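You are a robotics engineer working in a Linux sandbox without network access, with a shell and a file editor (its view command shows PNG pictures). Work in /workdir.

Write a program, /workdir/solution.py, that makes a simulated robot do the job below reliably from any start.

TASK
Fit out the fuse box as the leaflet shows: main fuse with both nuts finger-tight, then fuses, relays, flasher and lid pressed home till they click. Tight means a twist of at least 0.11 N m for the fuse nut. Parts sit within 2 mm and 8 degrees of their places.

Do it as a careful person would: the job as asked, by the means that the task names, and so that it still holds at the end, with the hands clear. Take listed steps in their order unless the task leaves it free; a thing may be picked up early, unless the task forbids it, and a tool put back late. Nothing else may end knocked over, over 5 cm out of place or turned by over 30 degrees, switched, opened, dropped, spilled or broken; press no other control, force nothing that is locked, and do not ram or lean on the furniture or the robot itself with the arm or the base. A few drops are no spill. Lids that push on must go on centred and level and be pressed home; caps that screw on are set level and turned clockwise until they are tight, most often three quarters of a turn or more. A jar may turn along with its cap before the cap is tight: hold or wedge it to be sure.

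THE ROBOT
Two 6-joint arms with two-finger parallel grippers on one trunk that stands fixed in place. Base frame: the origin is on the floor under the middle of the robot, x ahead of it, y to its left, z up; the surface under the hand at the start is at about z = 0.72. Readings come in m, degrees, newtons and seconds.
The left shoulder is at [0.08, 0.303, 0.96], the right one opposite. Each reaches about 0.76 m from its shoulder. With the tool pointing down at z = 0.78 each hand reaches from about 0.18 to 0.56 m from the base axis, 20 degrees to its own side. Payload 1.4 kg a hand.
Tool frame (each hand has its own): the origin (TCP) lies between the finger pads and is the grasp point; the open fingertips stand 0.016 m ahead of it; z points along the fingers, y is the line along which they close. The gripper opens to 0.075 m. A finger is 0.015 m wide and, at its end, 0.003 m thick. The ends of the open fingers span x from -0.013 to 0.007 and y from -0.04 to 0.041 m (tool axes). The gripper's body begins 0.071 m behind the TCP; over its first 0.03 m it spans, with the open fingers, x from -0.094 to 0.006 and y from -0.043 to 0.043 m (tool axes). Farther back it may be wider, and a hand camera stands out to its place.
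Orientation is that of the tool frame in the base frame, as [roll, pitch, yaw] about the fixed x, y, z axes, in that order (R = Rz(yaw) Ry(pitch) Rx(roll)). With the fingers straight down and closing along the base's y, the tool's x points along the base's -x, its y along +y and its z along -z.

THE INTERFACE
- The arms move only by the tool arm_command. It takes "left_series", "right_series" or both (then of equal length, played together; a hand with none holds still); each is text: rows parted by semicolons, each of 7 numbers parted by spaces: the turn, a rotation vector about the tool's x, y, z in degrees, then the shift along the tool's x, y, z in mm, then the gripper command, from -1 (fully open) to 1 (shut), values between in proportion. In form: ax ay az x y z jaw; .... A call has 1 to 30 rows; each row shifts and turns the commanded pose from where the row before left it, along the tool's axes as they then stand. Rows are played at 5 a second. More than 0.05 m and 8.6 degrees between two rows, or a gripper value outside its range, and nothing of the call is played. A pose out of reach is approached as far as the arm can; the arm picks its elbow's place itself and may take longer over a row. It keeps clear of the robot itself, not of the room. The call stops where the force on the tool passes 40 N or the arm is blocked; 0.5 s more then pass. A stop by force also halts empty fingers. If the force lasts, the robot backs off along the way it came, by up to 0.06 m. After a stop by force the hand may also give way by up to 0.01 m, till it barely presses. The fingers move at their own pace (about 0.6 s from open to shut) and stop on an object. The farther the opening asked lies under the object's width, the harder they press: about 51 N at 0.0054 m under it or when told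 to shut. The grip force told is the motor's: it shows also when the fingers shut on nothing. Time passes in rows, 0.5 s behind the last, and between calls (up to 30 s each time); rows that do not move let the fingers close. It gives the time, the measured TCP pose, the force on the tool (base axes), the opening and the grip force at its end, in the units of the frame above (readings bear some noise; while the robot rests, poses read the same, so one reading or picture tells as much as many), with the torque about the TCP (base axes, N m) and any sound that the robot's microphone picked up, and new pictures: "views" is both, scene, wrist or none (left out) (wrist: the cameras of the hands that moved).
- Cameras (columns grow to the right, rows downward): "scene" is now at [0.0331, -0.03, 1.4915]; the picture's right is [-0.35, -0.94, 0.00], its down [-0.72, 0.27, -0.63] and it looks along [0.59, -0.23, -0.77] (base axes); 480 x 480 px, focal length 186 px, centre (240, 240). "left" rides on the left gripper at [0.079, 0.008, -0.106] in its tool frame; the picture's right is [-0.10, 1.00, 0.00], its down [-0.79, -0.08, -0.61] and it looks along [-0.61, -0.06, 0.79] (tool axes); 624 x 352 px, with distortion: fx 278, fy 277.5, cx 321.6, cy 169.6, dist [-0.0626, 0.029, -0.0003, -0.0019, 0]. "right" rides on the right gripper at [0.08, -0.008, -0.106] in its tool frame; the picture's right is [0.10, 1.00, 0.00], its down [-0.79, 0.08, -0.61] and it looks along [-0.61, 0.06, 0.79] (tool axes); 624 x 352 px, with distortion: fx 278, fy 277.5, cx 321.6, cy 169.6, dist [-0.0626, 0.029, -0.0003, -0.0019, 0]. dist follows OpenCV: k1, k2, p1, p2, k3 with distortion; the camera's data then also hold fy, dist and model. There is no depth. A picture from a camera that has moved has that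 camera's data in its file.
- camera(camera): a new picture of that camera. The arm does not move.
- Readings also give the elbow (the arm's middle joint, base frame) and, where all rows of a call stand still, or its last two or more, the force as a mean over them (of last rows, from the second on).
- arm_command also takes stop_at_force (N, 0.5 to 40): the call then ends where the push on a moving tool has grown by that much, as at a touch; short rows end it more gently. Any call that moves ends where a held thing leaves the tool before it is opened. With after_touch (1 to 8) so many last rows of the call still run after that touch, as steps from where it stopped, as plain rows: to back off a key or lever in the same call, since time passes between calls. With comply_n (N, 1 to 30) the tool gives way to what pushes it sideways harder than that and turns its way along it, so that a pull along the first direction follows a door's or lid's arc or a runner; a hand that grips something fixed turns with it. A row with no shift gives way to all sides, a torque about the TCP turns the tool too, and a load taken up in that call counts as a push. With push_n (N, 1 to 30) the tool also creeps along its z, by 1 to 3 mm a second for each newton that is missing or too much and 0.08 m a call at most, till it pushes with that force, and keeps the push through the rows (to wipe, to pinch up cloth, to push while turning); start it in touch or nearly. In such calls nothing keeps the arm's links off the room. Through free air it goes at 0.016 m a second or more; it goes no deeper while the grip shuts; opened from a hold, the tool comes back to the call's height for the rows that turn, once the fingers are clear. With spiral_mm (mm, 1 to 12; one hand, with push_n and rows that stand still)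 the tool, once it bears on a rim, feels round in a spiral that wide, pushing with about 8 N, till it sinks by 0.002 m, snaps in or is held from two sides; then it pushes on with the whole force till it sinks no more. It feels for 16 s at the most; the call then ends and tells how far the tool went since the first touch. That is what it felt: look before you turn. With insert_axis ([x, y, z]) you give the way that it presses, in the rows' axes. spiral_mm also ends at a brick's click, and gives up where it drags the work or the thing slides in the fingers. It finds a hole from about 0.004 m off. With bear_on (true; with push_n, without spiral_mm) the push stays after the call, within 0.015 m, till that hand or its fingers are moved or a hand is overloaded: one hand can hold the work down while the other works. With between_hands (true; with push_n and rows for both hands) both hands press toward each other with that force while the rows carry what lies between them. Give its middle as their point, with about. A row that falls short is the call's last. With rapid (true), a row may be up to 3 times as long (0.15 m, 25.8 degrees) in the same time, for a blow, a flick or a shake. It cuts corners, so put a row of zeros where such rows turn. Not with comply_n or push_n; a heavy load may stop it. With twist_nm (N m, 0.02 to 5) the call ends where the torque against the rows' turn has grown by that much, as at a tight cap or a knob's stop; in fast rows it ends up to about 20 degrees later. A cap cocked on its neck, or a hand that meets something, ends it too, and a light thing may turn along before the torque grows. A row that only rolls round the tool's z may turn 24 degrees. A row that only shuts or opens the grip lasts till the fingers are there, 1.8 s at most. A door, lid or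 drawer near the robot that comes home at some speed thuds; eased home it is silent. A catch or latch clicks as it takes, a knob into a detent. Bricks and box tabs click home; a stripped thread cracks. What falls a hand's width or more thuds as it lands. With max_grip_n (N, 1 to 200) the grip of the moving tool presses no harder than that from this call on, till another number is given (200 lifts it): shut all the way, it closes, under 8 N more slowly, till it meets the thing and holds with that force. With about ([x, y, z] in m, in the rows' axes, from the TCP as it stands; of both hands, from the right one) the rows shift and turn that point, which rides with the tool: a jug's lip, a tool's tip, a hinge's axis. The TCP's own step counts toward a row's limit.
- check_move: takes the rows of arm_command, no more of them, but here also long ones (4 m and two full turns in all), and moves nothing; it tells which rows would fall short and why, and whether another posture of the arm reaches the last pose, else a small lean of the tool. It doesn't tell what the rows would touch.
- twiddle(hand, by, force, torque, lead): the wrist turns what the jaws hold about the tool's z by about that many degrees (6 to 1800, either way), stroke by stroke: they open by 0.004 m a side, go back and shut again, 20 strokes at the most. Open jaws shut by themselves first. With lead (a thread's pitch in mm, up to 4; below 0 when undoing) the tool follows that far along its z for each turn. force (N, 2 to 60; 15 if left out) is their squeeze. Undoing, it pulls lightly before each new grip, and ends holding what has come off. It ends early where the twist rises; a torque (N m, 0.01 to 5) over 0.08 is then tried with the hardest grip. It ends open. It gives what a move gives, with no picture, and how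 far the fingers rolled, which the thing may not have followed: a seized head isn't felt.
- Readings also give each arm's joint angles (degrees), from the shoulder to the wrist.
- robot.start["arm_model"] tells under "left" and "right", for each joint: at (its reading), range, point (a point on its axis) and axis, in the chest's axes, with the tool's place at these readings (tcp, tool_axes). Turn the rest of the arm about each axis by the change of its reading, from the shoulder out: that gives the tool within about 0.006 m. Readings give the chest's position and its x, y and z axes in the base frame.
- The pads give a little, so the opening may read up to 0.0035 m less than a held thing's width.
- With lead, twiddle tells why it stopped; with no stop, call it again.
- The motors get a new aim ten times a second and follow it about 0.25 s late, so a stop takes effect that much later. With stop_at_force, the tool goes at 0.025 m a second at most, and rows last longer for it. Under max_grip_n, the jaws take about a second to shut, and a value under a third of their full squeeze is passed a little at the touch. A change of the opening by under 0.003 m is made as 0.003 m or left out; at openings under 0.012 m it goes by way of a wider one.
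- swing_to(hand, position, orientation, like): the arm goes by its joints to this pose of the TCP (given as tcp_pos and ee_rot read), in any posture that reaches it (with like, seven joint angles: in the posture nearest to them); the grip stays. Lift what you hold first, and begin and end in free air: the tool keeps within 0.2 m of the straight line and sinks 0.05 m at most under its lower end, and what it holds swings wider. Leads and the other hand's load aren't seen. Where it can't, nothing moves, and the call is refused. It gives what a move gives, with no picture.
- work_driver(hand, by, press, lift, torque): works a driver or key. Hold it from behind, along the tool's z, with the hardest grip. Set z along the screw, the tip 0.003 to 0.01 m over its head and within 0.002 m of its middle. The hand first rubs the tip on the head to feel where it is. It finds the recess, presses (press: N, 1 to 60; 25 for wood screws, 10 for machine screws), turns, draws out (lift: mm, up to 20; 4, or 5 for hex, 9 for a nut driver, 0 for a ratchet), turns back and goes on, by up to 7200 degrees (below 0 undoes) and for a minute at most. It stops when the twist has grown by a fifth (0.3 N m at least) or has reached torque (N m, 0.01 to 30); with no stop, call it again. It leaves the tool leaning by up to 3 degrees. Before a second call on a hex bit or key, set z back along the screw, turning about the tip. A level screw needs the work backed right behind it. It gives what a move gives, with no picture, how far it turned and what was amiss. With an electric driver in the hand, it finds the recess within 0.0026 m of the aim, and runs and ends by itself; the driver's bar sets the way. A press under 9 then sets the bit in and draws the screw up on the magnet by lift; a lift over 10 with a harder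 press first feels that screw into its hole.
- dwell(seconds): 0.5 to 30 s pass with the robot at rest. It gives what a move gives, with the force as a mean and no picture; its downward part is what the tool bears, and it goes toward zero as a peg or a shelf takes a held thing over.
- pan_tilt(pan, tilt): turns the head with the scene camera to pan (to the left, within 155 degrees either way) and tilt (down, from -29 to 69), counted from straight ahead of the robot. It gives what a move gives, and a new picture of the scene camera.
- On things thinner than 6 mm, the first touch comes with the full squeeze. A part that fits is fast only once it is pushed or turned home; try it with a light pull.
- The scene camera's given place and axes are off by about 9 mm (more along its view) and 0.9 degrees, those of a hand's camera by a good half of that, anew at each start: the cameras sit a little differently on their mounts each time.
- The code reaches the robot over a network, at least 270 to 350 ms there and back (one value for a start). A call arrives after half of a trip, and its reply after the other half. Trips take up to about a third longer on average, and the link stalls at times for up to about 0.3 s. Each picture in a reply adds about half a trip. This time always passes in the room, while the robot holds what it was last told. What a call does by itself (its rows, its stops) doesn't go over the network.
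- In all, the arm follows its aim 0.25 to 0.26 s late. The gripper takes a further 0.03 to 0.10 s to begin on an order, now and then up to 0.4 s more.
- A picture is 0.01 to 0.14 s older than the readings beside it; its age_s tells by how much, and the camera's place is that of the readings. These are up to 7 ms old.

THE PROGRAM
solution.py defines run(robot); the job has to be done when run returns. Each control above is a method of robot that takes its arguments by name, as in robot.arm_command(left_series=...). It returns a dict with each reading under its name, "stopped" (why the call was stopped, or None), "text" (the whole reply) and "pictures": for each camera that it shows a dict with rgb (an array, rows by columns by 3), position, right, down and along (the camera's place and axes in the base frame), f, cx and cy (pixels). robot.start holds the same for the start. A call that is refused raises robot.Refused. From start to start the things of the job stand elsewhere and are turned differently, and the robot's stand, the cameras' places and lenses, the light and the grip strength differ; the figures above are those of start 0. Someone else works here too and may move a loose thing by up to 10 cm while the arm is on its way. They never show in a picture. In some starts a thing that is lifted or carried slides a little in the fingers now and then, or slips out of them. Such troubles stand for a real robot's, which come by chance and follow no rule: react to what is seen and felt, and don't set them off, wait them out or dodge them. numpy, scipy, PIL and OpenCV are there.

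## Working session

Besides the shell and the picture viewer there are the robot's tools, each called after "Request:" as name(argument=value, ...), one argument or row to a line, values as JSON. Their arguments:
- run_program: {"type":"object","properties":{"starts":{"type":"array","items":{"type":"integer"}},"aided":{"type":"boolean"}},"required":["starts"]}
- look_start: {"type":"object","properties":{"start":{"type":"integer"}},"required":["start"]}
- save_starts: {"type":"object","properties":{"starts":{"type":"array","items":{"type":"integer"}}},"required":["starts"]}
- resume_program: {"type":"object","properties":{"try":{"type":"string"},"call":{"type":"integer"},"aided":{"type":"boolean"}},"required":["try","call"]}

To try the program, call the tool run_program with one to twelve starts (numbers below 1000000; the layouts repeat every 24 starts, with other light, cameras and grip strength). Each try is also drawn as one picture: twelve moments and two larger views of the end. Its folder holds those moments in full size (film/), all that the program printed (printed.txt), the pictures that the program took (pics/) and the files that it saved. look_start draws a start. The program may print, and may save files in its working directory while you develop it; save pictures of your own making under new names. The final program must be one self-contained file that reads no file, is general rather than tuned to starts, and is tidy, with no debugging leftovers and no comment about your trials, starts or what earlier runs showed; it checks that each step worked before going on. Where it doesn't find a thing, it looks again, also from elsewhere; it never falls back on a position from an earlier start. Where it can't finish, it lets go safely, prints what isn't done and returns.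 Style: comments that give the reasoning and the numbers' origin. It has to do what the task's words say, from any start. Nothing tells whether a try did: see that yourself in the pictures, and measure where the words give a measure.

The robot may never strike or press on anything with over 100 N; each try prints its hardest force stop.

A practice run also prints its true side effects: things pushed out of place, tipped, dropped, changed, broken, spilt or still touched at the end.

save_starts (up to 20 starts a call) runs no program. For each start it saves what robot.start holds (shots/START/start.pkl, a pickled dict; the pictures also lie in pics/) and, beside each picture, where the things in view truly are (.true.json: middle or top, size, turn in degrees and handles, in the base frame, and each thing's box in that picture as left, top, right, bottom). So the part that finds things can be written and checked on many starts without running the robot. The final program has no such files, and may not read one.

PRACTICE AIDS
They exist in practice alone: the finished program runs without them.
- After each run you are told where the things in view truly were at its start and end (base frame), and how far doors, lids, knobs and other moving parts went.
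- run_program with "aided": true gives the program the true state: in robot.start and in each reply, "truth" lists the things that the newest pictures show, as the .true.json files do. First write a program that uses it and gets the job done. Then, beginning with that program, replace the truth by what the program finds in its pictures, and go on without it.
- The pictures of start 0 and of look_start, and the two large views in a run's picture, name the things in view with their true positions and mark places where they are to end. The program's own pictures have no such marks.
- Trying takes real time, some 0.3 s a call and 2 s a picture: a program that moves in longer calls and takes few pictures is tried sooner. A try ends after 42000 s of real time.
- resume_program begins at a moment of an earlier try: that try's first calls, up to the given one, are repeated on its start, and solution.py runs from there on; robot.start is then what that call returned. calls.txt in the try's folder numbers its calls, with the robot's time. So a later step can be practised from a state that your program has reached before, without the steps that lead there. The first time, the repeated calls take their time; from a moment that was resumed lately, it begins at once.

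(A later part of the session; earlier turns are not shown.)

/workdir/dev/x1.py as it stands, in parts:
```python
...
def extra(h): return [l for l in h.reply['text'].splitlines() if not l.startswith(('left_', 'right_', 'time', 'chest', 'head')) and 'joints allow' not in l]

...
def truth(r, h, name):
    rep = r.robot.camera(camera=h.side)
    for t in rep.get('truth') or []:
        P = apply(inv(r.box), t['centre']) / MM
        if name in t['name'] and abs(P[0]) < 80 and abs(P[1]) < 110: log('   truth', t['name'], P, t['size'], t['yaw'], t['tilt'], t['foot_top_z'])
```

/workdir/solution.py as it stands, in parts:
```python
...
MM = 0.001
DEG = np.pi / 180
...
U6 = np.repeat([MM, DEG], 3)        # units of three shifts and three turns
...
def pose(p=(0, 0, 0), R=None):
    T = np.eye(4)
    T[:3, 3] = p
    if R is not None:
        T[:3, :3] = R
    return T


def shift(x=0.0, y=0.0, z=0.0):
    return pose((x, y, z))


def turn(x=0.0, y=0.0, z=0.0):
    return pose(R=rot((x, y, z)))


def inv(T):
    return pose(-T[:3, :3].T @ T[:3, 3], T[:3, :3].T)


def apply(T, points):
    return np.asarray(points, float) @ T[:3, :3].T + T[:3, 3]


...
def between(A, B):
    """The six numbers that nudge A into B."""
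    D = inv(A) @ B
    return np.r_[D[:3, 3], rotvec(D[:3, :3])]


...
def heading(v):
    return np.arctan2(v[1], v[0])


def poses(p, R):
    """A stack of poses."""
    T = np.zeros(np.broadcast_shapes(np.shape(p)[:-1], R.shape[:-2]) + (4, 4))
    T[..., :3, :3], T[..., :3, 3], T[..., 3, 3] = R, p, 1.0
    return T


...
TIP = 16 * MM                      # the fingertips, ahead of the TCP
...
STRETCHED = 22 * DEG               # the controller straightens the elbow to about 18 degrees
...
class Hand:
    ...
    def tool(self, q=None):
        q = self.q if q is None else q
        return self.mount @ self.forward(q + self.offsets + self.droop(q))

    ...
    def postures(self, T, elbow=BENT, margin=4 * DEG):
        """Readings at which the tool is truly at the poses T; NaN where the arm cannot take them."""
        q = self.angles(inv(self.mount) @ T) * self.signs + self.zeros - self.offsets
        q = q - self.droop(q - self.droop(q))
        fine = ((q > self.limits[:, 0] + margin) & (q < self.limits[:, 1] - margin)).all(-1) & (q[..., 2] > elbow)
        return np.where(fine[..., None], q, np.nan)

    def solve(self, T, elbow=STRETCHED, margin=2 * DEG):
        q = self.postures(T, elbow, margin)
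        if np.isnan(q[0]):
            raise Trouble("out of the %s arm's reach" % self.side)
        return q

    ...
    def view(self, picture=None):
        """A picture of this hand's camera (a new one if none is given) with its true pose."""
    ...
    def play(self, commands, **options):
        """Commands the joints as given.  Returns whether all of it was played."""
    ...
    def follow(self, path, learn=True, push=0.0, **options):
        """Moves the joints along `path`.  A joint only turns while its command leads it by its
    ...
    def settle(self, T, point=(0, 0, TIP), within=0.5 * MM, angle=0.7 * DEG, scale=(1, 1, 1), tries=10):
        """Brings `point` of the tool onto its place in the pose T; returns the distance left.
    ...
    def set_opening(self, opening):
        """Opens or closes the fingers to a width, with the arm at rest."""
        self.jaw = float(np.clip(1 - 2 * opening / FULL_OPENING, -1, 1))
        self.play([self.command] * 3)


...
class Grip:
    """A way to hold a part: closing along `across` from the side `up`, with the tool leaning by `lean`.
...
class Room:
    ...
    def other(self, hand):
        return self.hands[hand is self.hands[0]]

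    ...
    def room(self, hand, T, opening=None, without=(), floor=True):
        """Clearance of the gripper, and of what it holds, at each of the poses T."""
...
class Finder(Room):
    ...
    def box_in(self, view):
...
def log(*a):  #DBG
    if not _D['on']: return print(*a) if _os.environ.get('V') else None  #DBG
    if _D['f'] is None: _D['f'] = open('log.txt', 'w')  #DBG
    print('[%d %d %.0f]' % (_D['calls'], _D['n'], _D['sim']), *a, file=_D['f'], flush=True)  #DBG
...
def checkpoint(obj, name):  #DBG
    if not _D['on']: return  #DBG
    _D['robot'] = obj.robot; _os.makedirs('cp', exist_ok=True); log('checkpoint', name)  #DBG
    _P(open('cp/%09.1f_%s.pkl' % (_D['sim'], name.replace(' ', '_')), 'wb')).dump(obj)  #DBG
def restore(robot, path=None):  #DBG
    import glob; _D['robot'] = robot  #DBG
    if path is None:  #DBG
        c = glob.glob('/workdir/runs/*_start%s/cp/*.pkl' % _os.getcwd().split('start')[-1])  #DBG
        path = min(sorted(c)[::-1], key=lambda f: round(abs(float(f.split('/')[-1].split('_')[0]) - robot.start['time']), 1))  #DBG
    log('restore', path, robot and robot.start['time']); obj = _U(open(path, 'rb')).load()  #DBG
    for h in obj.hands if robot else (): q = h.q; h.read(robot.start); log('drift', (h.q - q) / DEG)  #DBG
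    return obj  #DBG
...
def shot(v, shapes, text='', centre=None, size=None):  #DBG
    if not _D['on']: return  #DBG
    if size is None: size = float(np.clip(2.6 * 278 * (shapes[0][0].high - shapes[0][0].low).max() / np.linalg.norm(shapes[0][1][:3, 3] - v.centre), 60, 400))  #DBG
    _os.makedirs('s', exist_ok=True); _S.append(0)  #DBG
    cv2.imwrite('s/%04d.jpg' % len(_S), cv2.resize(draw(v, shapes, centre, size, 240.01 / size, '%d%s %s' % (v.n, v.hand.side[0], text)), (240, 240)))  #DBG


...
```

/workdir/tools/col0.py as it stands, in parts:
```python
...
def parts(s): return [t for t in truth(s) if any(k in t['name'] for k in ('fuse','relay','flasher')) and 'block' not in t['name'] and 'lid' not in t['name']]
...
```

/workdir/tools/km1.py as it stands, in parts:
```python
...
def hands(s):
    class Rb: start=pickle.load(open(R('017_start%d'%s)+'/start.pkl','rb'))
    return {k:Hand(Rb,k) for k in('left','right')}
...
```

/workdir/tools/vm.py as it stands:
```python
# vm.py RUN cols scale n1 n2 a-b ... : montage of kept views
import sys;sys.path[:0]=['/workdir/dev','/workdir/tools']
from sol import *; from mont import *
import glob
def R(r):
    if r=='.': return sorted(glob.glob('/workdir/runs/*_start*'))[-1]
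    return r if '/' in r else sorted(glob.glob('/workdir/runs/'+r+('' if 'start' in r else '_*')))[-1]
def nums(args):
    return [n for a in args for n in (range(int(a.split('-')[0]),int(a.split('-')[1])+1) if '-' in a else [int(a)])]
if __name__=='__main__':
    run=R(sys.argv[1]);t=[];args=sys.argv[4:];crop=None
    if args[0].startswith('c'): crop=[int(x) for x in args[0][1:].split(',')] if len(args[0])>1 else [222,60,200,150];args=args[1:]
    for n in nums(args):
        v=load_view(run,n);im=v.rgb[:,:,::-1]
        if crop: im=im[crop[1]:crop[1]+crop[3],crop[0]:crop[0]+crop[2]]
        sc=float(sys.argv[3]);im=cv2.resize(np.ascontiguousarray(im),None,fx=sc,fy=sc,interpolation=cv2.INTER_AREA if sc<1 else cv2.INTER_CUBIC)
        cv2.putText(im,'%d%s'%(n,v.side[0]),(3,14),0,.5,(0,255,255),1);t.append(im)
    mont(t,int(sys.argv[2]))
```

```bash
cd /workdir; cat src/s7_plan.py src/s8_work.py src/dbg.py dev/x1.py dev/e9.py; cat tools/build tools/cp tools/shots
```

```text
# ---------------------------------------------------------------- planning
# Most parts lie on their side, and no one grip both lifts them and fits them.  So one hand picks the
# part with its head sticking out, and the other takes it by the head.  A part that lies badly for
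# this is first moved to a better place.

def backed(T, distance):
    """Tool poses drawn back, half upward and half along the fingers."""
    way = UP - T[..., :3, 2]
    return poses(T[..., :3, 3] + distance * way / np.linalg.norm(way, axis=-1, keepdims=True), T[..., :3, :3])


def strain(hand, q):
    """A cost for postures near the joints' limits or with a straight elbow; NaN when out of reach."""
    margin = np.minimum(q - hand.limits[:, 0], hand.limits[:, 1] - q).min(-1)
    return np.clip(1 - margin / (20 * DEG), 0, None) + 2 * np.clip(1 - (q[..., 2] - STRETCHED) / (35 * DEG), 0, None)


def gripper_gap(A, a, B, b):
    """The room between two grippers at the poses A and B with the openings a and b, fingertips aside."""
    (ours, our_radii), (theirs, their_radii) = gripper_points(round(a, 3)), gripper_points(round(b, 3))
    ours, our_radii = apply(inv(B) @ A, ours[our_radii > 0]), our_radii[our_radii > 0]
    return min((cKDTree(theirs[their_radii == r]).query(ours, distance_upper_bound=0.15)[0] - our_radii).min() - r
               for r in np.unique(their_radii)[1:])


@functools.lru_cache(maxsize=1)
def meeting_places():
    """Random poses low over the bench between the arms, among which a handover is sought."""
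    places = np.random.default_rng(0).uniform([0.26, -0.12, 0.79], [0.40, 0.12, 0.89], (20000, 3))
    return poses(places, Rotation.random(len(places), random_state=0).as_matrix())


class Planner(Finder):
    def seating(self, hand, part, G, width):
        """The best of the part's equal seats for a hand that holds it by G: cost, pose in the box frame."""
        seats = part.seat @ part.kind.turns
        lift = shift(z=part.kind.entry * (part.kind.name == "nut"))      # a nut is gripped anew as it goes down
        T = self.box @ seats @ G
        cost = strain(hand, hand.postures(T, STRETCHED + 6 * DEG)) + strain(hand, hand.postures(shift(z=part.kind.entry + 0.012) @ T, STRETCHED))
        cost += 0.3 * (1 + T[:, :3, 0] @ self.box[:3, 0])        # from the front the camera sees most marks
        for k in np.argsort(cost)[:(cost < 9).sum()]:
            if self.room(hand, lift @ T[k], width + 4 * MM, [part])[0] > 1.0 * MM:
                return cost[k], seats[k]
        return np.inf, None

    def fitting_grips(self, part):
        """The hands and grips that can fit the part, best first."""
        options = [(self.seating(hand, part, grip.G, grip.width)[0] + abs(grip.lean) / (25 * DEG) + (grip.width > 20 * MM) * 0.5, hand, grip)
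                   for hand in self.hands for grip in part.kind.top_grips]
        options.sort(key=lambda option: option[0])
        return [option for option in options if option[0] < min(options[0][0] + 2.0, np.inf)]

    def ways(self, part, up, fitting):
        """The hands and grips that can start the part to its seat when it lies with `up` upward."""
        if up[2] > 0.5:
            return fitting
        ways = []
        for grip in part.kind.side_grips(up) if up[2] > -0.5 and not part.kind.flat else ():
            for hand in self.hands:
                costs = (cost for cost, taker, top in fitting
                         if taker is not hand and gripper_gap(grip.G, grip.width + 0.012, top.G, top.width + 0.01) > 8 * MM)
                ways += [(cost + abs(grip.lean) / (40 * DEG), hand, grip) for cost in itertools.islice(costs, 1)]
        return ways

    def grasp_cost(self, hand, part, T, grip, elbow=BENT):
        """Cost of closing the fingers at the pose T, and the opening to come with."""
        cost = strain(hand, hand.postures(T, elbow)) + 0 * strain(hand, hand.postures(backed(T, 0.035), STRETCHED))
        if cost < 9:
            way = np.array([backed(T, d) for d in (1.5 * MM, 8 * MM, 20 * MM, 35 * MM)])
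            for k, spare in enumerate((16 * MM, 10 * MM, 6 * MM)):
                opening = min(grip.width + spare, FULL_OPENING)
                room = self.room(hand, way, opening, [part] if part.kind.name != "lid" else [], floor=False).min()
                if room > 0.5 * MM and self.room(hand, way[0], opening, [part])[0] > 0:
                    return cost + 0.5 * k + np.clip(1.5 - room / (2 * MM), 0, None), opening
        return np.inf, None

    def direct(self, part, fitting):
        """A hand, grip and opening with which the part can go from where it lies to its seat."""
        options = [(cost + extra, hand, grip, opening) for cost, hand, grip in self.ways(part, part.kind.up(part.T), fitting)
                   for extra, opening in [self.grasp_cost(hand, part, part.T @ grip.G, grip)] if extra < 2.5]
        return min(options, key=lambda option: option[0])[1:] if options else None

    def fetches(self, part):
        """Hands, grips, twists and openings that can lift the part, best first.  Where no grip is in
        reach, the fingers come twisted against the part and turn it as they close."""
        up, options = part.kind.up(part.T), []
        for twists in ([0], [-12, 12], [-25, 25], [-38, 38]):
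            for hand, grip, twist in itertools.product(self.hands, part.kind.any_grips(up), np.array(twists) * DEG):
                T = part.T @ pose(R=rot(up * twist)) @ grip.G
                extra, opening = self.grasp_cost(hand, part, T, grip, STRETCHED)
                if extra < 9:
                    cost = extra + abs(grip.lean) / (30 * DEG) + 3 * (1 - grip.depth / part.kind.deepest(up)) + 0.7 * abs(grip.G[2, 1])
                    options.append((cost + abs(twist) / (15 * DEG), hand, grip, twist, opening))
            if options:
                return sorted(options, key=lambda option: option[0])
        return []

    def free_places(self, part):
        """Places on the bench with room for the part and the fingers, and a cost for each."""
        places = grid(np.arange(0.22, 0.56, 0.02), np.arange(-0.34, 0.35, 0.02), self.bench).reshape(-1, 3)
        radius = np.linalg.norm(part.kind.bulk.corners[:, :2], axis=1).max() if part.kind.flat else part.kind.shape.high[2] * 2
        solids = self.solids([part])
        room = np.min([np.linalg.norm(np.clip(np.abs(apply(inv(S), places + (0, 0, 0.004))) - half, 0, None), axis=1) for S, half in solids], 0) - radius
        cost = np.clip(1 - room / 0.04, 0, None) * 2 + np.linalg.norm(places[:, :2] - (0.3, 0), axis=1) * 3
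        keep = np.flatnonzero(room > (-0.03 if part.kind.name == "lid" else 0.008))
        keep = keep[np.argsort(cost[keep])[:70]]
        return places[keep], cost[keep]

    def staging(self, part, hand, G, fitting):
        """Where a hand that holds the part by G best lays it down: cost and pose.

        Best is a pose from which it can go to its seat.  A part that lies on a wrong face is laid
        on a better one if the grip allows.
        """
        kind, (places, crowded) = part.kind, self.free_places(part)
        k, yaw = combinations(np.arange(len(places)), np.arange(0, 360, 15) * DEG)
        now, options = kind.up(part.T), []
        for up in [now] + [np.cross(G[:3, 1], now).round(6) * sign for sign in (1, -1)]:
            if G[:3, 2] @ up > -0.6 or kind.up(pose(R=np.array([up] * 3))) @ up < 0.99:
                continue
            P = kind.resting(up, places[k, 0], places[k, 1], yaw, self.bench)
            cost = crowded[k] + strain(hand, hand.postures(P @ G, STRETCHED + 8 * DEG)) + 2.0 * (up @ now < 0.9)
            P, cost = P[cost < 9], cost[cost < 9]
            stuck = 8.0 - 3 * (up[2] if kind.flat else -abs(up[2])) + 8 * np.linalg.norm(P[:, :2, 3] - (0.3, 0), axis=1)
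            options += [(c, T, None) for c, T in zip(cost + stuck, P)]
            for way in self.ways(part, up, fitting)[:12]:
                total = cost + way[0] - fitting[0][0] + 2 * strain(way[1], way[1].postures(P @ way[2].G))
                options += [(total[i], P[i], way) for i in np.argsort(total)[:40] if total[i] < 20]
        options.sort(key=lambda option: option[0])
        for cost, P, way in options[:150]:
            if self.can_lay(part, hand, P, G) and (way is None or self.grasp_cost(way[1], part, P @ way[2].G, way[2])[0] < 1.5):
                return cost, P
        return np.inf, None

    def can_lay(self, part, hand, P, G):
        skin = part.kind.bulk.edges[0].astype(np.float32)
        opening = np.ptp(part.kind.body.corners @ G[:3, 1]) + 0.012
        return (clearances(P[None], skin, np.zeros(len(skin), np.float32), self.solids([part]))[0] > 8 * MM
                and self.room(hand, shift(z=1.5 * MM) @ P @ G, opening, [part])[0] > 0
                and self.room(hand, P @ G, opening, [part], floor=False)[0] > 5 * MM
                and not np.isnan(hand.postures(shift(z=0.03) @ P @ G, STRETCHED)[0]))

    def meeting(self, giver, taker, fitting):
        """A pose in the air for the part that `giver` holds, and the grip by which `taker` takes it."""
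        A, best = inv(giver.grip), (np.inf, None, None)
        places = meeting_places()
        cost = strain(giver, giver.postures(places @ A)) + 3 * (places[:, 2, 3] - 0.79)
        places, cost = places[cost < 9], cost[cost < 9]
        for extra, hand, grip in fitting:
            if hand is taker and extra < best[0] and gripper_gap(A, giver.opening + 0.012, grip.G, grip.width + 0.01) > 6 * MM:
                away = grip.G @ shift(z=-0.05)
                total = extra + cost + strain(taker, taker.postures(places @ grip.G)) + 0.5 * strain(taker, taker.postures(places @ away, STRETCHED))
                for k in np.argsort(total)[:30]:
                    if total[k] < best[0] and min(self.room(giver, places[k] @ np.array([A, A @ shift(z=-0.05)])).min(),
                                                  self.room(taker, places[k] @ np.array([grip.G, away]), 0.04).min()) > 0.02:
                        best = total[k], places[k], grip
        return best[1:]


# ---------------------------------------------------------------- the work

class Fitter(Planner):
    def shut(self, hand, width):
        """Closes the fingers; the pads give by up to 3.5 mm."""
        hand.jaw = 1.0
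        hand.play([hand.command] * 3)
        log('shut', hand.side, hand.opening, width)  #DBG
        return width - 3.5 * MM < hand.opening < width + 1.5 * MM

    def lower(self, hand, T, within=0.5 * MM):
        """Brings the fingers down until they or their load touch, at about the pose T."""
        way = hand.lever((0, 0, TIP))[1]
        hand.settle(pose(way / way[2] * 2 * MM) @ T, within=within, scale=(1, 1, 0.5))
        hand.dip(2.0)

    def pick(self, hand, part, grip, opening, twist=0.0):
        def goal():
            return part.T @ pose(R=rot(grip.up * twist)) @ grip.G

        log('PICK', part.name, hand.side, grip.up, grip.G[:3, 1], '%.0f %.0f' % (grip.lean / DEG, twist / DEG), grip.depth, opening)  #DBG
        hand.set_opening(opening)
        self.travel(hand, hand.solve(backed(goal(), 0.035)))
        self.locate(part, [self.look(hand)])
        hand.go(backed(goal(), 8 * MM))
        hand.settle(backed(goal(), 8 * MM), within=1.5 * MM)
        self.locate(part, [self.look(hand)])
        if grip.touch:
            self.lower(hand, goal())
        else:
            hand.settle(goal(), scale=(1, 1, 0.7))
        held = self.shut(hand, grip.width)
        grasp = inv(hand.tool()) @ part.T @ pose(R=rot(grip.up * twist))
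        hand.go(backed(hand.tool(), 0.04))
        if not held:
            raise Trouble("the fingers missed the " + part.name)
        hand.load, hand.grip = part, inv(grip.G)
        hand.grip[0, 3] = grasp[0, 3]
        if not grip.touch: hand.grip[2, 3] = grasp[2, 3]
        self.in_hand(hand, [self.look(hand)], [1.5, 0.3, 0.6, 1, 2, 1])

    def lay(self, hand, P):
        part, T = hand.load, P @ inv(hand.grip)
        log('LAY', part.name, P[:3, 3], part.kind.up(P))  #DBG
        self.travel(hand, hand.solve(shift(z=0.03) @ T))
        hand.go(shift(z=4 * MM) @ T)
        self.lower(hand, T, 1.2 * MM)
        part.T = hand.tool() @ hand.grip
        hand.set_opening(hand.opening + 0.012)
        hand.load = None
        hand.go(backed(hand.tool(), 0.035))

    def hand_over(self, giver, fitting):
        taker, part = self.other(giver), giver.load
        P, grip = self.meeting(giver, taker, fitting)
        if P is None:
            raise Trouble("no handover was found for the " + part.name)
        log('MEET', P[:3, 3], (P @ inv(giver.grip))[:3, 2], (P @ grip.G)[:3, 2], grip.G[:3, 1], grip.lean / DEG)  #DBG
        self.travel(giver, giver.solve(P @ inv(giver.grip)))
        taker.set_opening(grip.width + 0.01)
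        P = giver.tool() @ giver.grip
        self.travel(taker, taker.solve(P @ grip.G @ shift(z=-0.05)), alone=False)
        taker.go(P @ grip.G @ shift(z=-0.02))
        taker.settle(P @ grip.G @ shift(z=-0.02), within=1.5 * MM)
        view = self.look(taker)
        Q, con = fit_edges(part.kind.shape, P, [view], np.array([2, 2, 2, 1, 1, 1]) * U6, covers=self.fingers(), reach=4)
        log('seen by taker', (Q - P)[:3, 3] @ taker.tool()[:3, :3] / MM, '%.2f' % con); shot(view, [(part.kind.shape, Q)], 'pre')  #DBG
        taker.go(Q @ grip.G @ shift(z=-3 * MM))
        taker.settle(Q @ grip.G)
        if not self.shut(taker, grip.width):
            raise Trouble("the %s hand missed the %s" % (taker.side, part.name))
        giver.set_opening(giver.opening + 0.012)
        taker.play([taker.command])
        taker.load, taker.grip, giver.load = part, inv(grip.G), None
        taker.grip[[0, 2], 3] = (inv(taker.tool()) @ Q)[[0, 2], 3]
        giver.go(giver.tool() @ shift(z=-0.025))
        giver.set_opening(0.06)
        views = self.look(taker), giver.view()
        self.in_hand(taker, views, [1.5, 0.3, 1.5, 1, 3, 1])
        giver.go(giver.tool() @ shift(z=-0.025))

    def bring(self, part):
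        """Gets the part into a hand that can fit it."""
        fitting = self.fitting_grips(part)
        for _ in range(4):
            way = self.direct(part, fitting)
            if way is not None:
                hand, grip, opening = way
                self.pick(hand, part, grip, opening)
                if grip.up[2] > 0.5:
                    return hand
                self.hand_over(hand, fitting)
                return self.other(hand)
            options = []
            for hand in self.hands:
                for cost, _, grip, twist, opening in [option for option in self.fetches(part) if option[1] is hand][:4]:
                    options.append((cost + self.staging(part, hand, grip.G, fitting)[0], hand, grip, opening, twist))
            _, hand, grip, opening, twist = min(options, key=lambda option: option[0])
            self.pick(hand, part, grip, opening, twist)
            self.lay(hand, self.staging(part, hand, grip.G, fitting)[1])
        raise Trouble("the %s could not be brought to its seat" % part.name)

    def offset(self, hand, seat, view):
        """Where the held part is in a picture of the box, against its seat."""
        return inv(self.box_in(view) @ seat) @ view.tool @ hand.grip

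    def aim(self, hand, seat, dx=0.0, dy=0.0):
        """Steers the held part by the box's marks to just above its seat, and lowers it until it touches."""
        kind = hand.load.kind
        point = apply(hand.grip, (0, 0, kind.bulk.low[2]))
        way = hand.lever(point)[1]
        above = shift(dx, dy, kind.entry) @ seat @ inv(hand.grip)
        hand.go(shift(z=4 * MM) @ self.box @ above, learn=False)
        hand.settle(lambda view: pose(way / way[2] * 2 * MM) @ self.box_in(view) @ above, point, scale=(1, 1, 0.5))
        log('aimed', self.told(hand, seat))  #DBG
        hand.dip(3.0)
        log('dipped', self.told(hand, seat), hand.force)  #DBG

    def told(self, hand, seat):  #DBG
        v = hand.view(hand.reply['pictures'][hand.side]) if hand.side in hand.reply.get('pictures', {}) else hand.view(); P = self.offset(hand, seat, v); low = np.array([0, 0, hand.load.kind.bulk.low[2]])  #DBG
        return np.r_[apply(P, low) - low, rotvec(P[:3, :3])] / U6  #DBG
import pickle as _pk, os as _os, time as _time, sys as _sys  #DBG
np.set_printoptions(precision=2, suppress=True, linewidth=220)  #DBG
_D = dict(n=0, calls=0, f=None, t=None, t0=_time.time(), on=_os.path.exists('.link'), sim=0)  #DBG
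def log(*a):  #DBG
    if not _D['on']: return print(*a) if _os.environ.get('V') else None  #DBG
    if _D['f'] is None: _D['f'] = open('log.txt', 'w')  #DBG
    print('[%d %d %.0f]' % (_D['calls'], _D['n'], _D['sim']), *a, file=_D['f'], flush=True)  #DBG
def trace(h, r):  #DBG
    if not _D['on']: return  #DBG
    if _D['t'] is None: _D['t'] = open('trace.txt', 'w')  #DBG
    _D['calls'] += 1; _D['sim'] = r['time']; _D['truth'] = r.get('truth')  #DBG
    extra = [l for l in r['text'].splitlines() if not l.startswith(('left_', 'right_', 'time', 'chest', 'head')) and 'joints allow' not in l]  #DBG
    print(_D['calls'], r['time'], '%.0f/%.0f' % (_time.time() - _D['t0'], _time.process_time()), _sys._getframe(2).f_code.co_name, h.side[0], 'tip', apply(h.tool(), (0, 0, TIP)) / MM, 'q', h.q / DEG, 'F', h.force, 'M', h.moment, 'op', h.opening, h.grip_force, r['stopped'] or '', *extra, file=_D['t'], flush=True)  #DBG
def keep_view(v):  #DBG
    if not _D['on']: return  #DBG
    _D['n'] += 1; v.n = _D['n']; d = dict(v.__dict__); d['side'] = d.pop('hand').side if 'hand' in d else 'scene'  #DBG
    d['rgb'] = cv2.imencode('.png', v.rgb)[1]; d['free'] = cv2.imencode('.png', v.free)[1]; d['truth'] = _D.get('truth')  #DBG
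    _os.makedirs('v', exist_ok=True); _pk.dump(d, open('v/%04d.pkl' % _D['n'], 'wb'))  #DBG
def load_view(run, n):  #DBG
    v = View.__new__(View); v.__dict__ = _pk.load(open('%s/v/%04d.pkl' % (run, n), 'rb'))  #DBG
    v.rgb = cv2.imdecode(v.rgb, -1); v.free = cv2.imdecode(v.free, -1); return v  #DBG
def draw(v, shapes, centre=None, size=60, zoom=4, text=''):  #DBG
    c = v.project(shapes[0][1][:3, 3] if centre is None else centre)  #DBG
    im = cv2.warpAffine(v.rgb[:, :, ::-1], np.array([[zoom, 0, zoom * (size / 2 - c[0])], [0, zoom, zoom * (size / 2 - c[1])]]), (int(size * zoom),) * 2, flags=cv2.INTER_CUBIC)  #DBG
    im = np.ascontiguousarray(np.clip(im * float(np.clip(150 / (np.percentile(im, 80) + 1), 1, 2.2)), 0, 255).astype(np.uint8))  #DBG
    for k, (shape, T) in enumerate(shapes):  #DBG
        for p in (v.project(apply(T, visible_edges(shape, T, v, ())[0])) - c + size / 2) * zoom:  #DBG
            cv2.circle(im, tuple(int(x) for x in np.clip(p, -1e4, 1e4) * 8), 6, [(255, 255, 0), (255, 0, 255), (0, 255, 0)][k % 3], -1, cv2.LINE_AA, 3)  #DBG
    cv2.putText(im, text, (3, 13), 0, .42, (0, 255, 255), 1); return im  #DBG
class _P(_pk.Pickler):  #DBG
    def persistent_id(self, o):  #DBG
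        if o is _D.get('robot', 0): return 'robot'  #DBG
        if isinstance(o, type) and globals().get(o.__name__) is o and o.__module__ == View.__module__: return 'c' + o.__name__  #DBG
        if isinstance(o, Kind): return 'k' + [k for k, v in KINDS.items() if v is o][0]  #DBG
        if isinstance(o, np.ndarray) and o.ndim > 1 and o.shape[:2] == (352, 624): return 'none'  #DBG
class _U(_pk.Unpickler):  #DBG
    def persistent_load(self, p): return _D.get('robot') if p == 'robot' else None if p == 'none' else KINDS[p[1:]] if p[0] == 'k' else globals()[p[1:]]  #DBG
def checkpoint(obj, name):  #DBG
    if not _D['on']: return  #DBG
    _D['robot'] = obj.robot; _os.makedirs('cp', exist_ok=True); log('checkpoint', name)  #DBG
    _P(open('cp/%09.1f_%s.pkl' % (_D['sim'], name.replace(' ', '_')), 'wb')).dump(obj)  #DBG
def restore(robot, path=None):  #DBG
    import glob; _D['robot'] = robot  #DBG
    if path is None:  #DBG
        c = glob.glob('/workdir/runs/*_start%s/cp/*.pkl' % _os.getcwd().split('start')[-1])  #DBG
        path = min(sorted(c)[::-1], key=lambda f: round(abs(float(f.split('/')[-1].split('_')[0]) - robot.start['time']), 1))  #DBG
    log('restore', path, robot and robot.start['time']); obj = _U(open(path, 'rb')).load()  #DBG
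    for h in obj.hands if robot else (): q = h.q; h.read(robot.start); log('drift', (h.q - q) / DEG)  #DBG
    return obj  #DBG
_S = []  #DBG
def shot(v, shapes, text='', centre=None, size=None):  #DBG
    if not _D['on']: return  #DBG
    if size is None: size = float(np.clip(2.6 * 278 * (shapes[0][0].high - shapes[0][0].low).max() / np.linalg.norm(shapes[0][1][:3, 3] - v.centre), 60, 400))  #DBG
    _os.makedirs('s', exist_ok=True); _S.append(0)  #DBG
    cv2.imwrite('s/%04d.jpg' % len(_S), cv2.resize(draw(v, shapes, centre, size, 240.01 / size, '%d%s %s' % (v.n, v.hand.side[0], text)), (240, 240)))  #DBG


# experiment helpers
def from017(robot, s):
    run = '/workdir/runs/017_start%d/' % s
    now = robot.start; robot.start = _pk.load(open(run + 'start.pkl', 'rb'))
    r = Fitter(robot); robot.start = now
    r.box, cal = _pk.load(open(run + 'cal2.pkl', 'rb')); r.surveyed = True
    for h in r.hands:
        h.set_errors(cal[h.side]); h.sightings = [None] * 12
        if 'left_tcp_pos' in now and hasattr(robot, 'arm_command'): h.read(now); h.rebase()
    seed(r, s)
    return r

def seed(r, s):
    import json, glob
    T = []
    for f in glob.glob('/workdir/shots/%d/pics/*.true.json' % s) + glob.glob('/workdir/dev/extra%d.json' % s): T += [t for t in json.load(open(f))['things'] if not any(u['centre'] == t['centre'] for u in T)]
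    names = {'main fuse': 'main', 'fuse nut': 'nut', 'ten amp fuse': '10 A f', 'fifteen amp fuse': '15 A f', 'twenty amp fuse': '20 A f', 'thirty amp fuse': '30 A f', 'five amp fuse': '5 A f', 'cartridge fuse': 'cartridge', 'flasher unit': 'flasher', 'fuse box lid': 'lid'}
    for t in T:
        key = names.get(t['name'], t['name'])
        ps = [p for p in r.parts if p.T is None and (key in p.name if key[0] != '5' else p.name.startswith(key))]
        if not ps: continue
        p = ps[0]; k = p.kind
        yaw = t['yaw'] * DEG + {'relay': np.pi, 'main': np.pi / 2, 'cartridge': np.pi / 2, 'lid': np.pi / 2}.get(k.name, 0)
        p.T = k.resting(k.ups[0], *t['centre'][:2], yaw, .72) @ pose(-(k.shape.low + k.shape.high) / 2 * [0, 0, 1 - k.ups[0][2]])

def extra(h): return [l for l in h.reply['text'].splitlines() if not l.startswith(('left_', 'right_', 'time', 'chest', 'head')) and 'joints allow' not in l]

def observe(r, o, h, target, want):
    distance, lean, roll, side = combinations([.15, .18, .22, .26, .3], np.arange(0, 56, 8) * DEG, np.arange(-90, 91, 30) * DEG, np.arange(-30, 31, 15) * DEG)
    T, sight = r.view_poses(o, target, distance, lean, roll, side, 18 * DEG)
    for q in r.first_clear(o, T, lambda q: np.log(distance) - 2 * np.abs(sight @ want), 15 * MM):
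        if gripper_gap(o.tool(q), o.opening, h.tool(), h.opening) > .04: return r.travel(o, q, False)

def truth(r, h, name):
    rep = r.robot.camera(camera=h.side)
    for t in rep.get('truth') or []:
        P = apply(inv(r.box), t['centre']) / MM
        if name in t['name'] and abs(P[0]) < 80 and abs(P[1]) < 110: log('   truth', t['name'], P, t['size'], t['yaw'], t['tilt'], t['foot_top_z'])

def watch(r, h, p, text=''):
    o = r.other(h); shot(o.view(), [(p.kind.bulk, h.tool() @ h.grip if h.load else r.box @ p.seat)], text)
    shot(h.view(), [(p.kind.bulk, h.tool() @ h.grip if h.load else r.box @ p.seat)], text)

def run(robot):
    r = from017(robot, 3)
    for p in r.parts[:2]:
        h = r.bring(p); o = r.other(h)
        checkpoint(r, 'held ' + p.name)
        seat = r.seating(h, p, inv(h.grip), h.opening)[1]; point = apply(h.grip, (0, 0, p.kind.bulk.low[2]))
        r.travel(h, h.solve(shift(z=p.kind.entry + .015) @ r.box @ seat @ inv(h.grip)))
        observe(r, o, h, apply(r.box @ seat, (0, 0, 0)), unit(r.box[:3, 0] - .8 * r.box[:3, 1]))
        r.seat = seat; checkpoint(r, 'above ' + p.name); watch(r, h, p)
        for k in range(4):
            r.aim(h, seat); truth(r, h, 'fuse')
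            h.press(shift(z=-.004 if p is r.parts[0] else -.002) @ h.tool(), point, -3 * UP); x = r.told(h, seat); log('F', x, h.force, extra(h)); h.ease(); watch(r, h, p, 'press')
            if x[2] < 14 or p is r.parts[1]: break
            ray = h.grip[:3, 3] - h.eye[:3, 3]; h.grip[:3, 3] += ray * (17 - x[2]) * MM / (h.tool()[2, :3] @ ray); log('ray', h.grip[:3, 3] / MM)
        if p is r.parts[0]:
            for k in range(3):
                x = r.told(h, seat); h.press(shift(z=-max(0, min(x[2], 8)) * MM) @ h.tool(), point, -3 * UP); log('F', r.told(h, seat), h.force, extra(h)); h.ease()
            truth(r, h, 'fuse')
            h.set_opening(h.opening + 6 * MM); h.load = None; p.fitted = True; p.T = r.box @ seat
            h.go(shift(z=.035) @ h.tool()); watch(r, h, p, 'done'); truth(r, h, 'fuse')
        else:
            checkpoint(r, 'on stud')
            for k in range(4):
                P = h.tool() @ h.grip; A = pose(P[:3, 3])
                h.follow([h.solve(A @ turn(z=-a * DEG) @ inv(A) @ h.tool()) for a in np.arange(4, 21, 4)], False, 3.)
                log('turn', r.told(h, seat), h.force, h.moment, extra(h), h.q / DEG); watch(r, h, p, 'tw'); truth(r, h, 'nut')
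#!/bin/bash
# tools/build [extra.py ...]  -> solution.py (debug);  tools/build final -> stripped
cd /workdir; export LC_ALL=C
if [ "$1" = final ]; then cat $(ls src/s[0-9]*.py | sort) | grep -v '#DBG$' > solution.py
else cat $(ls src/s[0-9]*.py | sort) src/dbg.py > dev/sol.py; cat dev/sol.py "$@" > solution.py; fi
#!/usr/bin/env python3
# cp RUN [pattern] : checkpoints with their call numbers
import sys,glob,os
r=sys.argv[1];run=sorted(glob.glob('/workdir/runs/'+r+('' if 'start' in r else '_*')))[-1]
calls=[(int(l.split()[0]),float(l.split()[1])) for l in open(run+'/calls.txt') if l.split()[0].isdigit()]
for f in sorted(glob.glob(run+'/cp/*'+(sys.argv[2] if len(sys.argv)>2 else '')+'*')):
    t=float(os.path.basename(f).split('_')[0]);print(os.path.basename(run),min(calls,key=lambda c:abs(c[1]-t))[0],os.path.basename(f)[:-4])
#!/usr/bin/env python3
# shots RUN [first [last [cols]]]
import sys,glob,cv2;sys.path.insert(0,'/workdir/tools');from mont import mont
r=sys.argv[1];run=sorted(glob.glob('/workdir/runs/'+r+('' if 'start' in r else '_*')))[-1]
F=sorted(glob.glob(run+'/s/*.jpg'));a=[int(x) for x in sys.argv[2:]]
print(len(F));F=F[a[0] if a else 0:a[1] if len(a)>1 and a[1] else None][:40]
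mont([cv2.imread(f) for f in F],a[2] if len(a)>2 else 8)
```

```bash
cd /workdir
tail -40 runs/025_start3/log.txt; tools/cp 025; ls runs/025_start3; cat dev/e3.py; cat tools/smos.py tools/truth.py; ls pics start0/pics
```

```text
[18 2 333] shut right 0.0172 0.018000000000000002
[20 3 336] in hand main fuse [ 2.23 -0.17 12.94] change [-0.39 -0.17  0.63] [-0.13  1.94 -0.46] 1.45
[20 3 336] checkpoint held main fuse
[22 3 348] checkpoint above main fuse
[30 12 362] settled 6 [-0.44 -0.59 -0.16]
[30 13 362] aimed [ 1.17  0.97 19.16 -0.33 -0.08  0.12]
[31 14 365] dipped [ 0.19  0.49 16.56 -0.47  0.33  0.15] [ 0.3 -0.1  0. ]
[31 14 365]    truth main fuse [  2.24 -46.33  25.69] [0.068, 0.018, 0.012] -95.0 2 [0.766, 0.781]
[32 15 369] F [ 0.29  0.55 16.52 -0.5   0.35  0.17] [-0.23 -0.44  6.55] []
[33 17 370] ray [ 2.88 -0.22 11.98]
[36 19 376] settled 1 [0.18 0.39 0.4 ]
[36 20 376] aimed [ 0.66 -0.03 18.6  -0.3   0.05 -0.09]
[37 21 379] dipped [-0.1  -0.17 16.9  -0.37  0.24 -0.09] [ 0.5 -0.6 -0.6]
[37 21 379]    truth main fuse [  1.16 -45.42  25.69] [0.068, 0.018, 0.012] -95.0 2 [0.766, 0.781]
[38 22 383] F [-0.29  0.6   9.64 -0.15  0.36  0.06] [0.91 0.83 1.69] []
[40 26 389] F [-0.31  0.45  1.72 -0.01  0.07 -0.02] [ 0.35 -0.28  3.39] []
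[42 28 394] F [-0.27  0.52  1.67  0.    0.07  0.  ] [-0.66 -0.51  3.79] []
[44 30 399] F [-0.23  0.49  1.68  0.01  0.04 -0.  ] [-0.44 -0.61  3.7 ] []
[45 30 401]    truth main fuse [  1.09 -44.42   9.69] [0.068, 0.018, 0.012] -95.0 2 [0.751, 0.766]
[47 32 406]    truth main fuse [  1.09 -44.42   8.69] [0.068, 0.018, 0.012] -95.0 0 [0.751, 0.763]
[47 32 406] PICK left nut right [0. 0. 1.] [ 0. -1.  0.] 0 0 0.01 0.02899038105676658
[51 33 422] locate left nut [-3.28  2.18 -0.14] 14.9 0.82 0.98
[55 33 430] settled 3 [ 0.42  1.39 -0.67]
[56 34 431] locate left nut [-0.66  0.58 -0.09] 5.6 0.72 1.11
[65 34 443] settled 9 [0.54 0.51 0.48]
[67 34 448] shut right 0.0137 0.01299038105676658
[69 35 451] in hand left nut [-3.73  0.11 10.95] change [-0.01  0.11 -0.05] [ 0.06 -0.06  0.12] 1.12
[69 35 451] checkpoint held left nut
[71 35 461] checkpoint above left nut
[79 44 476] settled 6 [-0.37 -0.65 -0.29]
[79 45 476] aimed [-0.33 -1.43 17.79 -0.13  0.18  0.15]
[80 46 478] dipped [ 0.73 -0.51  9.28  0.29 -0.17  0.1 ] [ 1.7  0.1 -2.3]
[80 46 478]    truth main fuse [  1.09 -44.42   8.69] [0.068, 0.018, 0.012] -95.0 0 [0.751, 0.763]
[80 46 478]    truth fuse nut [  1.14 -19.34  17.69] [0.015, 0.013, 0.01] 148.0 3 [0.76, 0.771]
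[81 47 482] F [ 0.28 -0.42  9.1   0.34 -0.09  0.07] [1.19 0.38 5.62] []
[82 49 484] checkpoint on stud
[83 50 488] turn [ -0.1   -0.7    8.42   0.05  -0.07 -19.3 ] [1.9 0.2 2.3] [0.02 0.08 0.01] [] [25.16 56.51 67.41 53.8  90.98 80.91]
[83 52 488]    truth fuse nut [  2.14 -19.26  16.69] [0.015, 0.013, 0.01] 127.0 0 [0.76, 0.77]
[84 53 492] turn [ -0.12  -0.62   8.27  -0.53   0.03 -38.16] [ 1.3 -1.   0.8] [-0.04 -0.21  0.14] [] [25.19 53.21 73.79 50.56 90.92 99.58]
[84 55 492]    truth fuse nut [  2.14 -19.26  16.69] [0.015, 0.013, 0.01] 108.0 0 [0.76, 0.77]
025_start3 174 0000336.2_held_main_fuse
025_start3 176 0000348.4_above_main_fuse
025_start3 243 0000451.0_held_left_nut
025_start3 245 0000460.6_above_left_nut
025_start3 260 0000483.7_on_stud
calls.txt
cp
film
film.png
log.txt
pics
printed.txt
s
solution.py
trace.txt
v


def run(robot):
    r = Room(robot)
    _pk.dump(robot.start, open('start.pkl', 'wb'))
    for h in r.hands: r.park(h)
    r.find_box()
    out = {}
    for h in r.nearest_first(r.box[:3, 3]):
        r.study_box(h)
        log('survey', h.side)
        out[h.side] = [v.n for v in r.survey(h)]
        r.park(h)
        _pk.dump([(v.n, v.q, v.marks) for v in h.sightings], open(h.side + '_marks.pkl', 'wb'))
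    _pk.dump(r.box, open('box.pkl', 'wb'))
    _pk.dump((out, {h.side: (h.offsets, h.eye) for h in r.hands}), open('survey.pkl', 'wb'))
# smos.py RUN... : mosaic of the survey in box frame
import sys;sys.path[:0]=['/workdir/dev','/workdir/tools']
from vm import *
import pickle
def survey_views(run):
    out,cal=pickle.load(open(run+'/survey.pkl','rb'));box,cal=pickle.load(open(run+'/cal2.pkl','rb'))
    st=pickle.load(open(run+'/start.pkl','rb'))
    class Rb: start=st
    H={s:Hand(Rb,s) for s in cal}
    for s in cal: H[s].set_errors(cal[s])
    V=[]
    for s in out:
        for n in out[s]:
            v=load_view(run,n);v.hand=H[s];v.tool=H[s].tool(v.q);v.T=v.tool@H[s].eye;V.append(v)
    return V,box,H
def mosaic(V,box,cell=1e-3,z=-0.028,xr=(0.36,-0.34),yr=(0.48,-0.52)):
    xs=np.arange(*xr,-cell);ys=np.arange(*yr,-cell);P=apply(box,grid(xs,ys,z))
    best=np.zeros(P.shape[:2]);im=np.zeros(P.shape,np.uint8)
    for v in V:
        uv=v.project(P);d=P-v.centre;r=np.linalg.norm(d,axis=2)
        w=v.sample(uv,v.free)*(-d[...,2]/r)**2/r*((d@v.T[:3,2])>0.5*r)
        m=w>best;im[m]=v.sample(uv)[m];best[m]=w[m]
    return im[:,:,::-1].copy()
if __name__=='__main__':
    t=[]
    for r in sys.argv[2:]:
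        V,box,H=survey_views(R(r));im=mosaic(V,box,float(sys.argv[1])*MM);cv2.putText(im,r+' %d'%len(V),(3,14),0,.5,(0,255,255),1);t.append(im)
    mont(t,2)
import json,glob,numpy as np
def truth(s):
    out=[]
    for f in glob.glob(f'/workdir/shots/{s%24}/pics/*.true.json'):
        for t in json.load(open(f))['things']:
            if not any(u['name']==t['name'] and u['centre']==t['centre'] for u in out):out.append(t)
    return out
JOB=('fuse','relay','flasher')
if __name__=='__main__':
    for s in range(24):
        T=[t for t in truth(s) if any(k in t['name'] for k in JOB) and t['name']!='fuse block']
        d=[min(np.hypot(t['centre'][0]-.06,t['centre'][1]-y) for y in(.3,-.3)) for t in T]
        print(s,len(T),'min %.2f'%min(d),*['%s %.3f;'%(t['name'].replace(' amp fuse','').replace('fuse box ',''),x) for t,x in zip(T,d) if x>.63])
pics:
a.png
b.png
layouts.png
scenes0.png
scenes1.png

start0/pics:
000_left.json
000_left.png
000_right.json
000_right.png
000_scene.json
000_scene.png
```

View /workdir/start0/pics/000_scene.png

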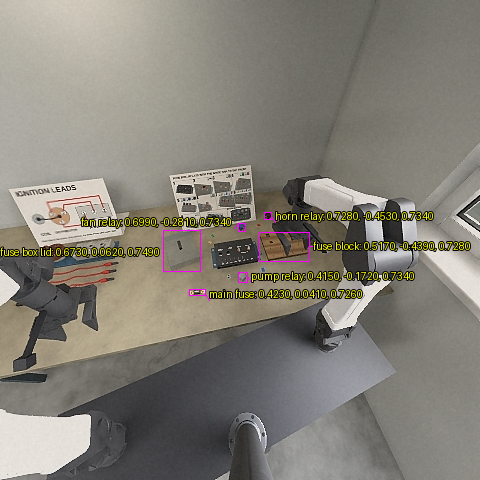

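```bash
cd /workdir; cat > dev/e10.py <<'E'

def strokes(self, hand, part, height, depth=5 * MM, opening=22 * MM, leans=(0, -10, 10, -20, 20, 30)):
    angles, best = np.arange(0, 540, 5) * DEG, (0, None, None)
    for lean in leans:
        G = Grip(part.kind, Z, Y, lean * DEG, depth).G
        T = self.box @ part.seat @ poses((0, 0, height), Rotation.from_rotvec(np.outer(-angles, Z)).as_matrix()) @ G
        q = hand.postures(T, STRETCHED + 8 * DEG)
        fine = ~np.isnan(q[:, 0])
        if fine.any():
            fine[fine] = np.minimum(self.room(hand, T[fine], opening, [part]), self.room(hand, T[fine], 14 * MM, [part])) > 0
        ends = np.flatnonzero(np.diff(np.r_[0, fine, 0])).reshape(-1, 2)
        for a, b in ends:
            score = (b - a - 1) * (1 - abs(lean) / 60)
            if score > best[0]: best = score, T[a:b], lean
    return best[1:]

def run(robot):
    r = restore(robot); p = r.parts[1]; h = r.hands[1]; seat = r.seat
    r.parts[0].T = r.box @ r.parts[0].seat @ shift(z=.001)
    P = h.tool() @ h.grip; A = pose(P[:3, 3])
    h.follow([h.solve(A @ turn(z=-a * DEG) @ inv(A) @ h.tool()) for a in np.arange(5, 46, 5)], False, 3.)
    truth(r, h, 'nut'); h.load = None
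    height = 8.2 * MM
    for k in range(9):
        h.set_opening(22 * MM)
        T, lean = strokes(r, h, p, height, leans=(0,))
        log('stroke', k, len(T) * 5 - 5, lean, h.solve(T[0]) / DEG, h.solve(T[-1]) / DEG)
        A = r.box @ p.seat @ shift(z=height)
        now = heading((inv(A) @ h.tool())[:3, 0]); a0 = heading((inv(A) @ T[0])[:3, 0])
        d = (a0 - now) % (2 * np.pi)
        if d > 300 * DEG: d -= 2 * np.pi
        h.follow([h.solve(A @ turn(z=-a) @ inv(A) @ T[0]) for a in np.linspace(d, 0, int(abs(d) / (7 * DEG)) + 2)])
        log('back', between(T[0], h.tool()) / U6, h.force); truth(r, h, 'nut')
        h.settle(T[0], within=1 * MM)
        watch(r, h, p, 'open')
        h.jaw = 1.; h.play([h.command] * 4, max_grip_n=15); log('op', h.opening, h.grip_force)
        ok = h.play([h.command]); 
        try: h.follow([h.solve(t) for t in T], False, 2., twist_nm=.2)
        except Trouble as e: log(e, extra(h))
        log('fwd', between(T[-1], h.tool()) / U6, h.force, h.moment, h.opening, extra(h)); truth(r, h, 'nut')
        v = h.view(); log('tips', (apply(inv(r.box_in(v) @ p.seat) @ v.tool, (0, 0, TIP))) / MM)
        for t in robot.camera(camera=h.side)['truth']:
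            if 'nut' in t['name'] and abs(apply(inv(r.box), t['centre'])[0]) < .01: height = t['centre'][2] - .7575
        checkpoint(r, 'stroke%d' % k)
    watch(r, h, p, 'end')

def watch(r, h, p, text=''):
    o = r.other(h); shot(o.view(), [(p.kind.bulk, h.tool() @ h.grip if h.load else r.box @ p.seat)], text)
    shot(h.view(), [(p.kind.bulk, h.tool() @ h.grip if h.load else r.box @ p.seat)], text)
E
tools/build dev/x1.py dev/e10.py
cat > /tmp/q.py <<'E'
import sys,glob;sys.path.insert(0,'/workdir')
from solution import *
r=restore(None,glob.glob('/workdir/runs/025_start3/cp/*on_stud*')[0])
r.parts[0].T = r.box @ r.parts[0].seat @ shift(z=.001)
for h in r.hands: h.load=None
for p in r.parts[1:3]:
  for h in r.hands:
    for z in (8,6,4,2,1):
        o=[]
        for lean in (0,-10,-20,-30,10,20,30):
            T,l=strokes(r,h,p,z*MM,leans=(lean,)); o.append(0 if T is None else len(T)*5-5)
        print(p.name,h.side,z,o)
E
OMP_NUM_THREADS=1 python3 /tmp/q.py
```

```text
left nut left 8 [0, 10, 15, 15, 0, 125, 145]
left nut left 6 [0, 10, 10, 15, 0, 75, 80]
left nut left 4 [0, 5, 10, 10, 0, 55, 70]
left nut left 2 [0, 5, 0, 0, 0, 30, 50]
left nut left 1 [0, 5, 0, 0, 0, 30, 45]
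left nut right 8 [230, 70, 50, 50, 225, 215, 205]
left nut right 6 [40, 65, 50, 40, 60, 80, 90]
left nut right 4 [40, 25, 20, 30, 60, 70, 80]
left nut right 2 [40, 20, 10, 0, 50, 60, 70]
left nut right 1 [40, 20, 0, 0, 50, 60, 70]
right nut left 8 [0, 0, 0, 5, 0, 0, 105]
right nut left 6 [0, 0, 0, 5, 0, 0, 50]
right nut left 4 [0, 0, 0, 5, 0, 0, 45]
right nut left 2 [0, 0, 0, 0, 0, 0, 40]
right nut left 1 [0, 0, 0, 0, 0, 0, 40]
right nut right 8 [230, 240, 70, 60, 225, 215, 205]
right nut right 6 [60, 80, 65, 60, 120, 115, 105]
right nut right 4 [40, 60, 35, 30, 50, 90, 95]
right nut right 2 [20, 30, 25, 0, 50, 40, 60]
right nut right 1 [20, 15, 0, 0, 30, 40, 50]
```

Request:
resume_program(
  try="025_start3",
  call=260,
  aided=true,
)

```text
start 3: the program crashed; ended at 504 s after 9 calls; force stops 0; side effects: none; picture: runs/026_start3/film.png
truly, at the start (base frame, m): main fuse middle [0.268, 0.255, 0.726], turned -102.0 degrees; ten amp fuse middle [0.617, -0.233, 0.722], turned -136.0 degrees; fifteen amp fuse middle [0.625, -0.338, 0.722], turned 114.0 degrees; twenty amp fuse middle [0.619, -0.176, 0.722], turned -163.0 degrees; ten amp fuse middle [0.451, -0.165, 0.726], turned 90.0 degrees; thirty amp fuse middle [0.36, -0.146, 0.722], turned -64.0 degrees; fifteen amp fuse middle [0.297, -0.241, 0.722], turned -12.0 degrees; five amp fuse middle [0.623, -0.122, 0.722], turned -152.0 degrees; twenty amp fuse middle [0.281, -0.309, 0.722], turned -39.0 degrees; horn relay middle [0.353, -0.421, 0.734], turned -37.0 degrees; fan relay middle [0.613, 0.019, 0.734], turned 42.0 degrees; pump relay middle [0.609, -0.049, 0.734], turned 36.0 degrees; flasher unit middle [0.304, -0.076, 0.734], turned -170.0 degrees; cartridge fuse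 middle [0.5, -0.442, 0.726], turned 111.0 degrees; cartridge fuse middle [0.651, -0.425, 0.726], turned -102.0 degrees; fuse nut middle [0.347, 0.01, 0.725], turned -167.0 degrees
truly, at the end (base frame, m): main fuse middle [0.475, -0.094, 0.757], turned -94.0 degrees; ten amp fuse middle [0.451, -0.165, 0.726], turned 90.0 degrees; thirty amp fuse middle [0.36, -0.146, 0.722], turned -64.0 degrees; fifteen amp fuse middle [0.297, -0.241, 0.722], turned -12.0 degrees; fan relay middle [0.613, 0.019, 0.734], turned 42.0 degrees; flasher unit middle [0.304, -0.076, 0.734], turned -170.0 degrees; fuse nut middle [0.477, -0.069, 0.765], turned -175.0 degrees; fuse nut middle [0.257, -0.081, 0.725], turned -115.0 degrees; fuse box lid middle [0.527, 0.196, 0.749], turned 75.0 degrees; fuse block middle [0.47, -0.306, 0.728], turned -94.0 degrees; fuse box leaflet middle [0.767, -0.078, 0.853], turned -94.0 degrees
Traceback (most recent call last):
  File "solution.py", line 1714, in run
    h.settle(T[0], within=1 * MM)
    ~~~~~~~~^^^^^^^^^^^^^^^^^^^^^
  File "solution.py", line 564, in settle
    self.kick(step, **options)
    ~~~~~~~~~^^^^^^^^^^^^^^^^^
  File "solution.py", line 519, in kick
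    self.must_play([held] * (0 if short.all() else 2) + [peak, start + step], **options)
    ~~~~~~~~~~~~~~^^^^^^^^^^^^^^^^^^^^^^^^^^^^^^^^^^^^^^^^^^^^^^^^^^^^^^^^^^^^^^^^^^^^^^
  File "solution.py", line 495, in must_play
    raise Trouble("the %s arm was stopped: %s" % (self.side, self.reply["stopped"]))
<run_path>.Trouble: the right arm was stopped: None
```

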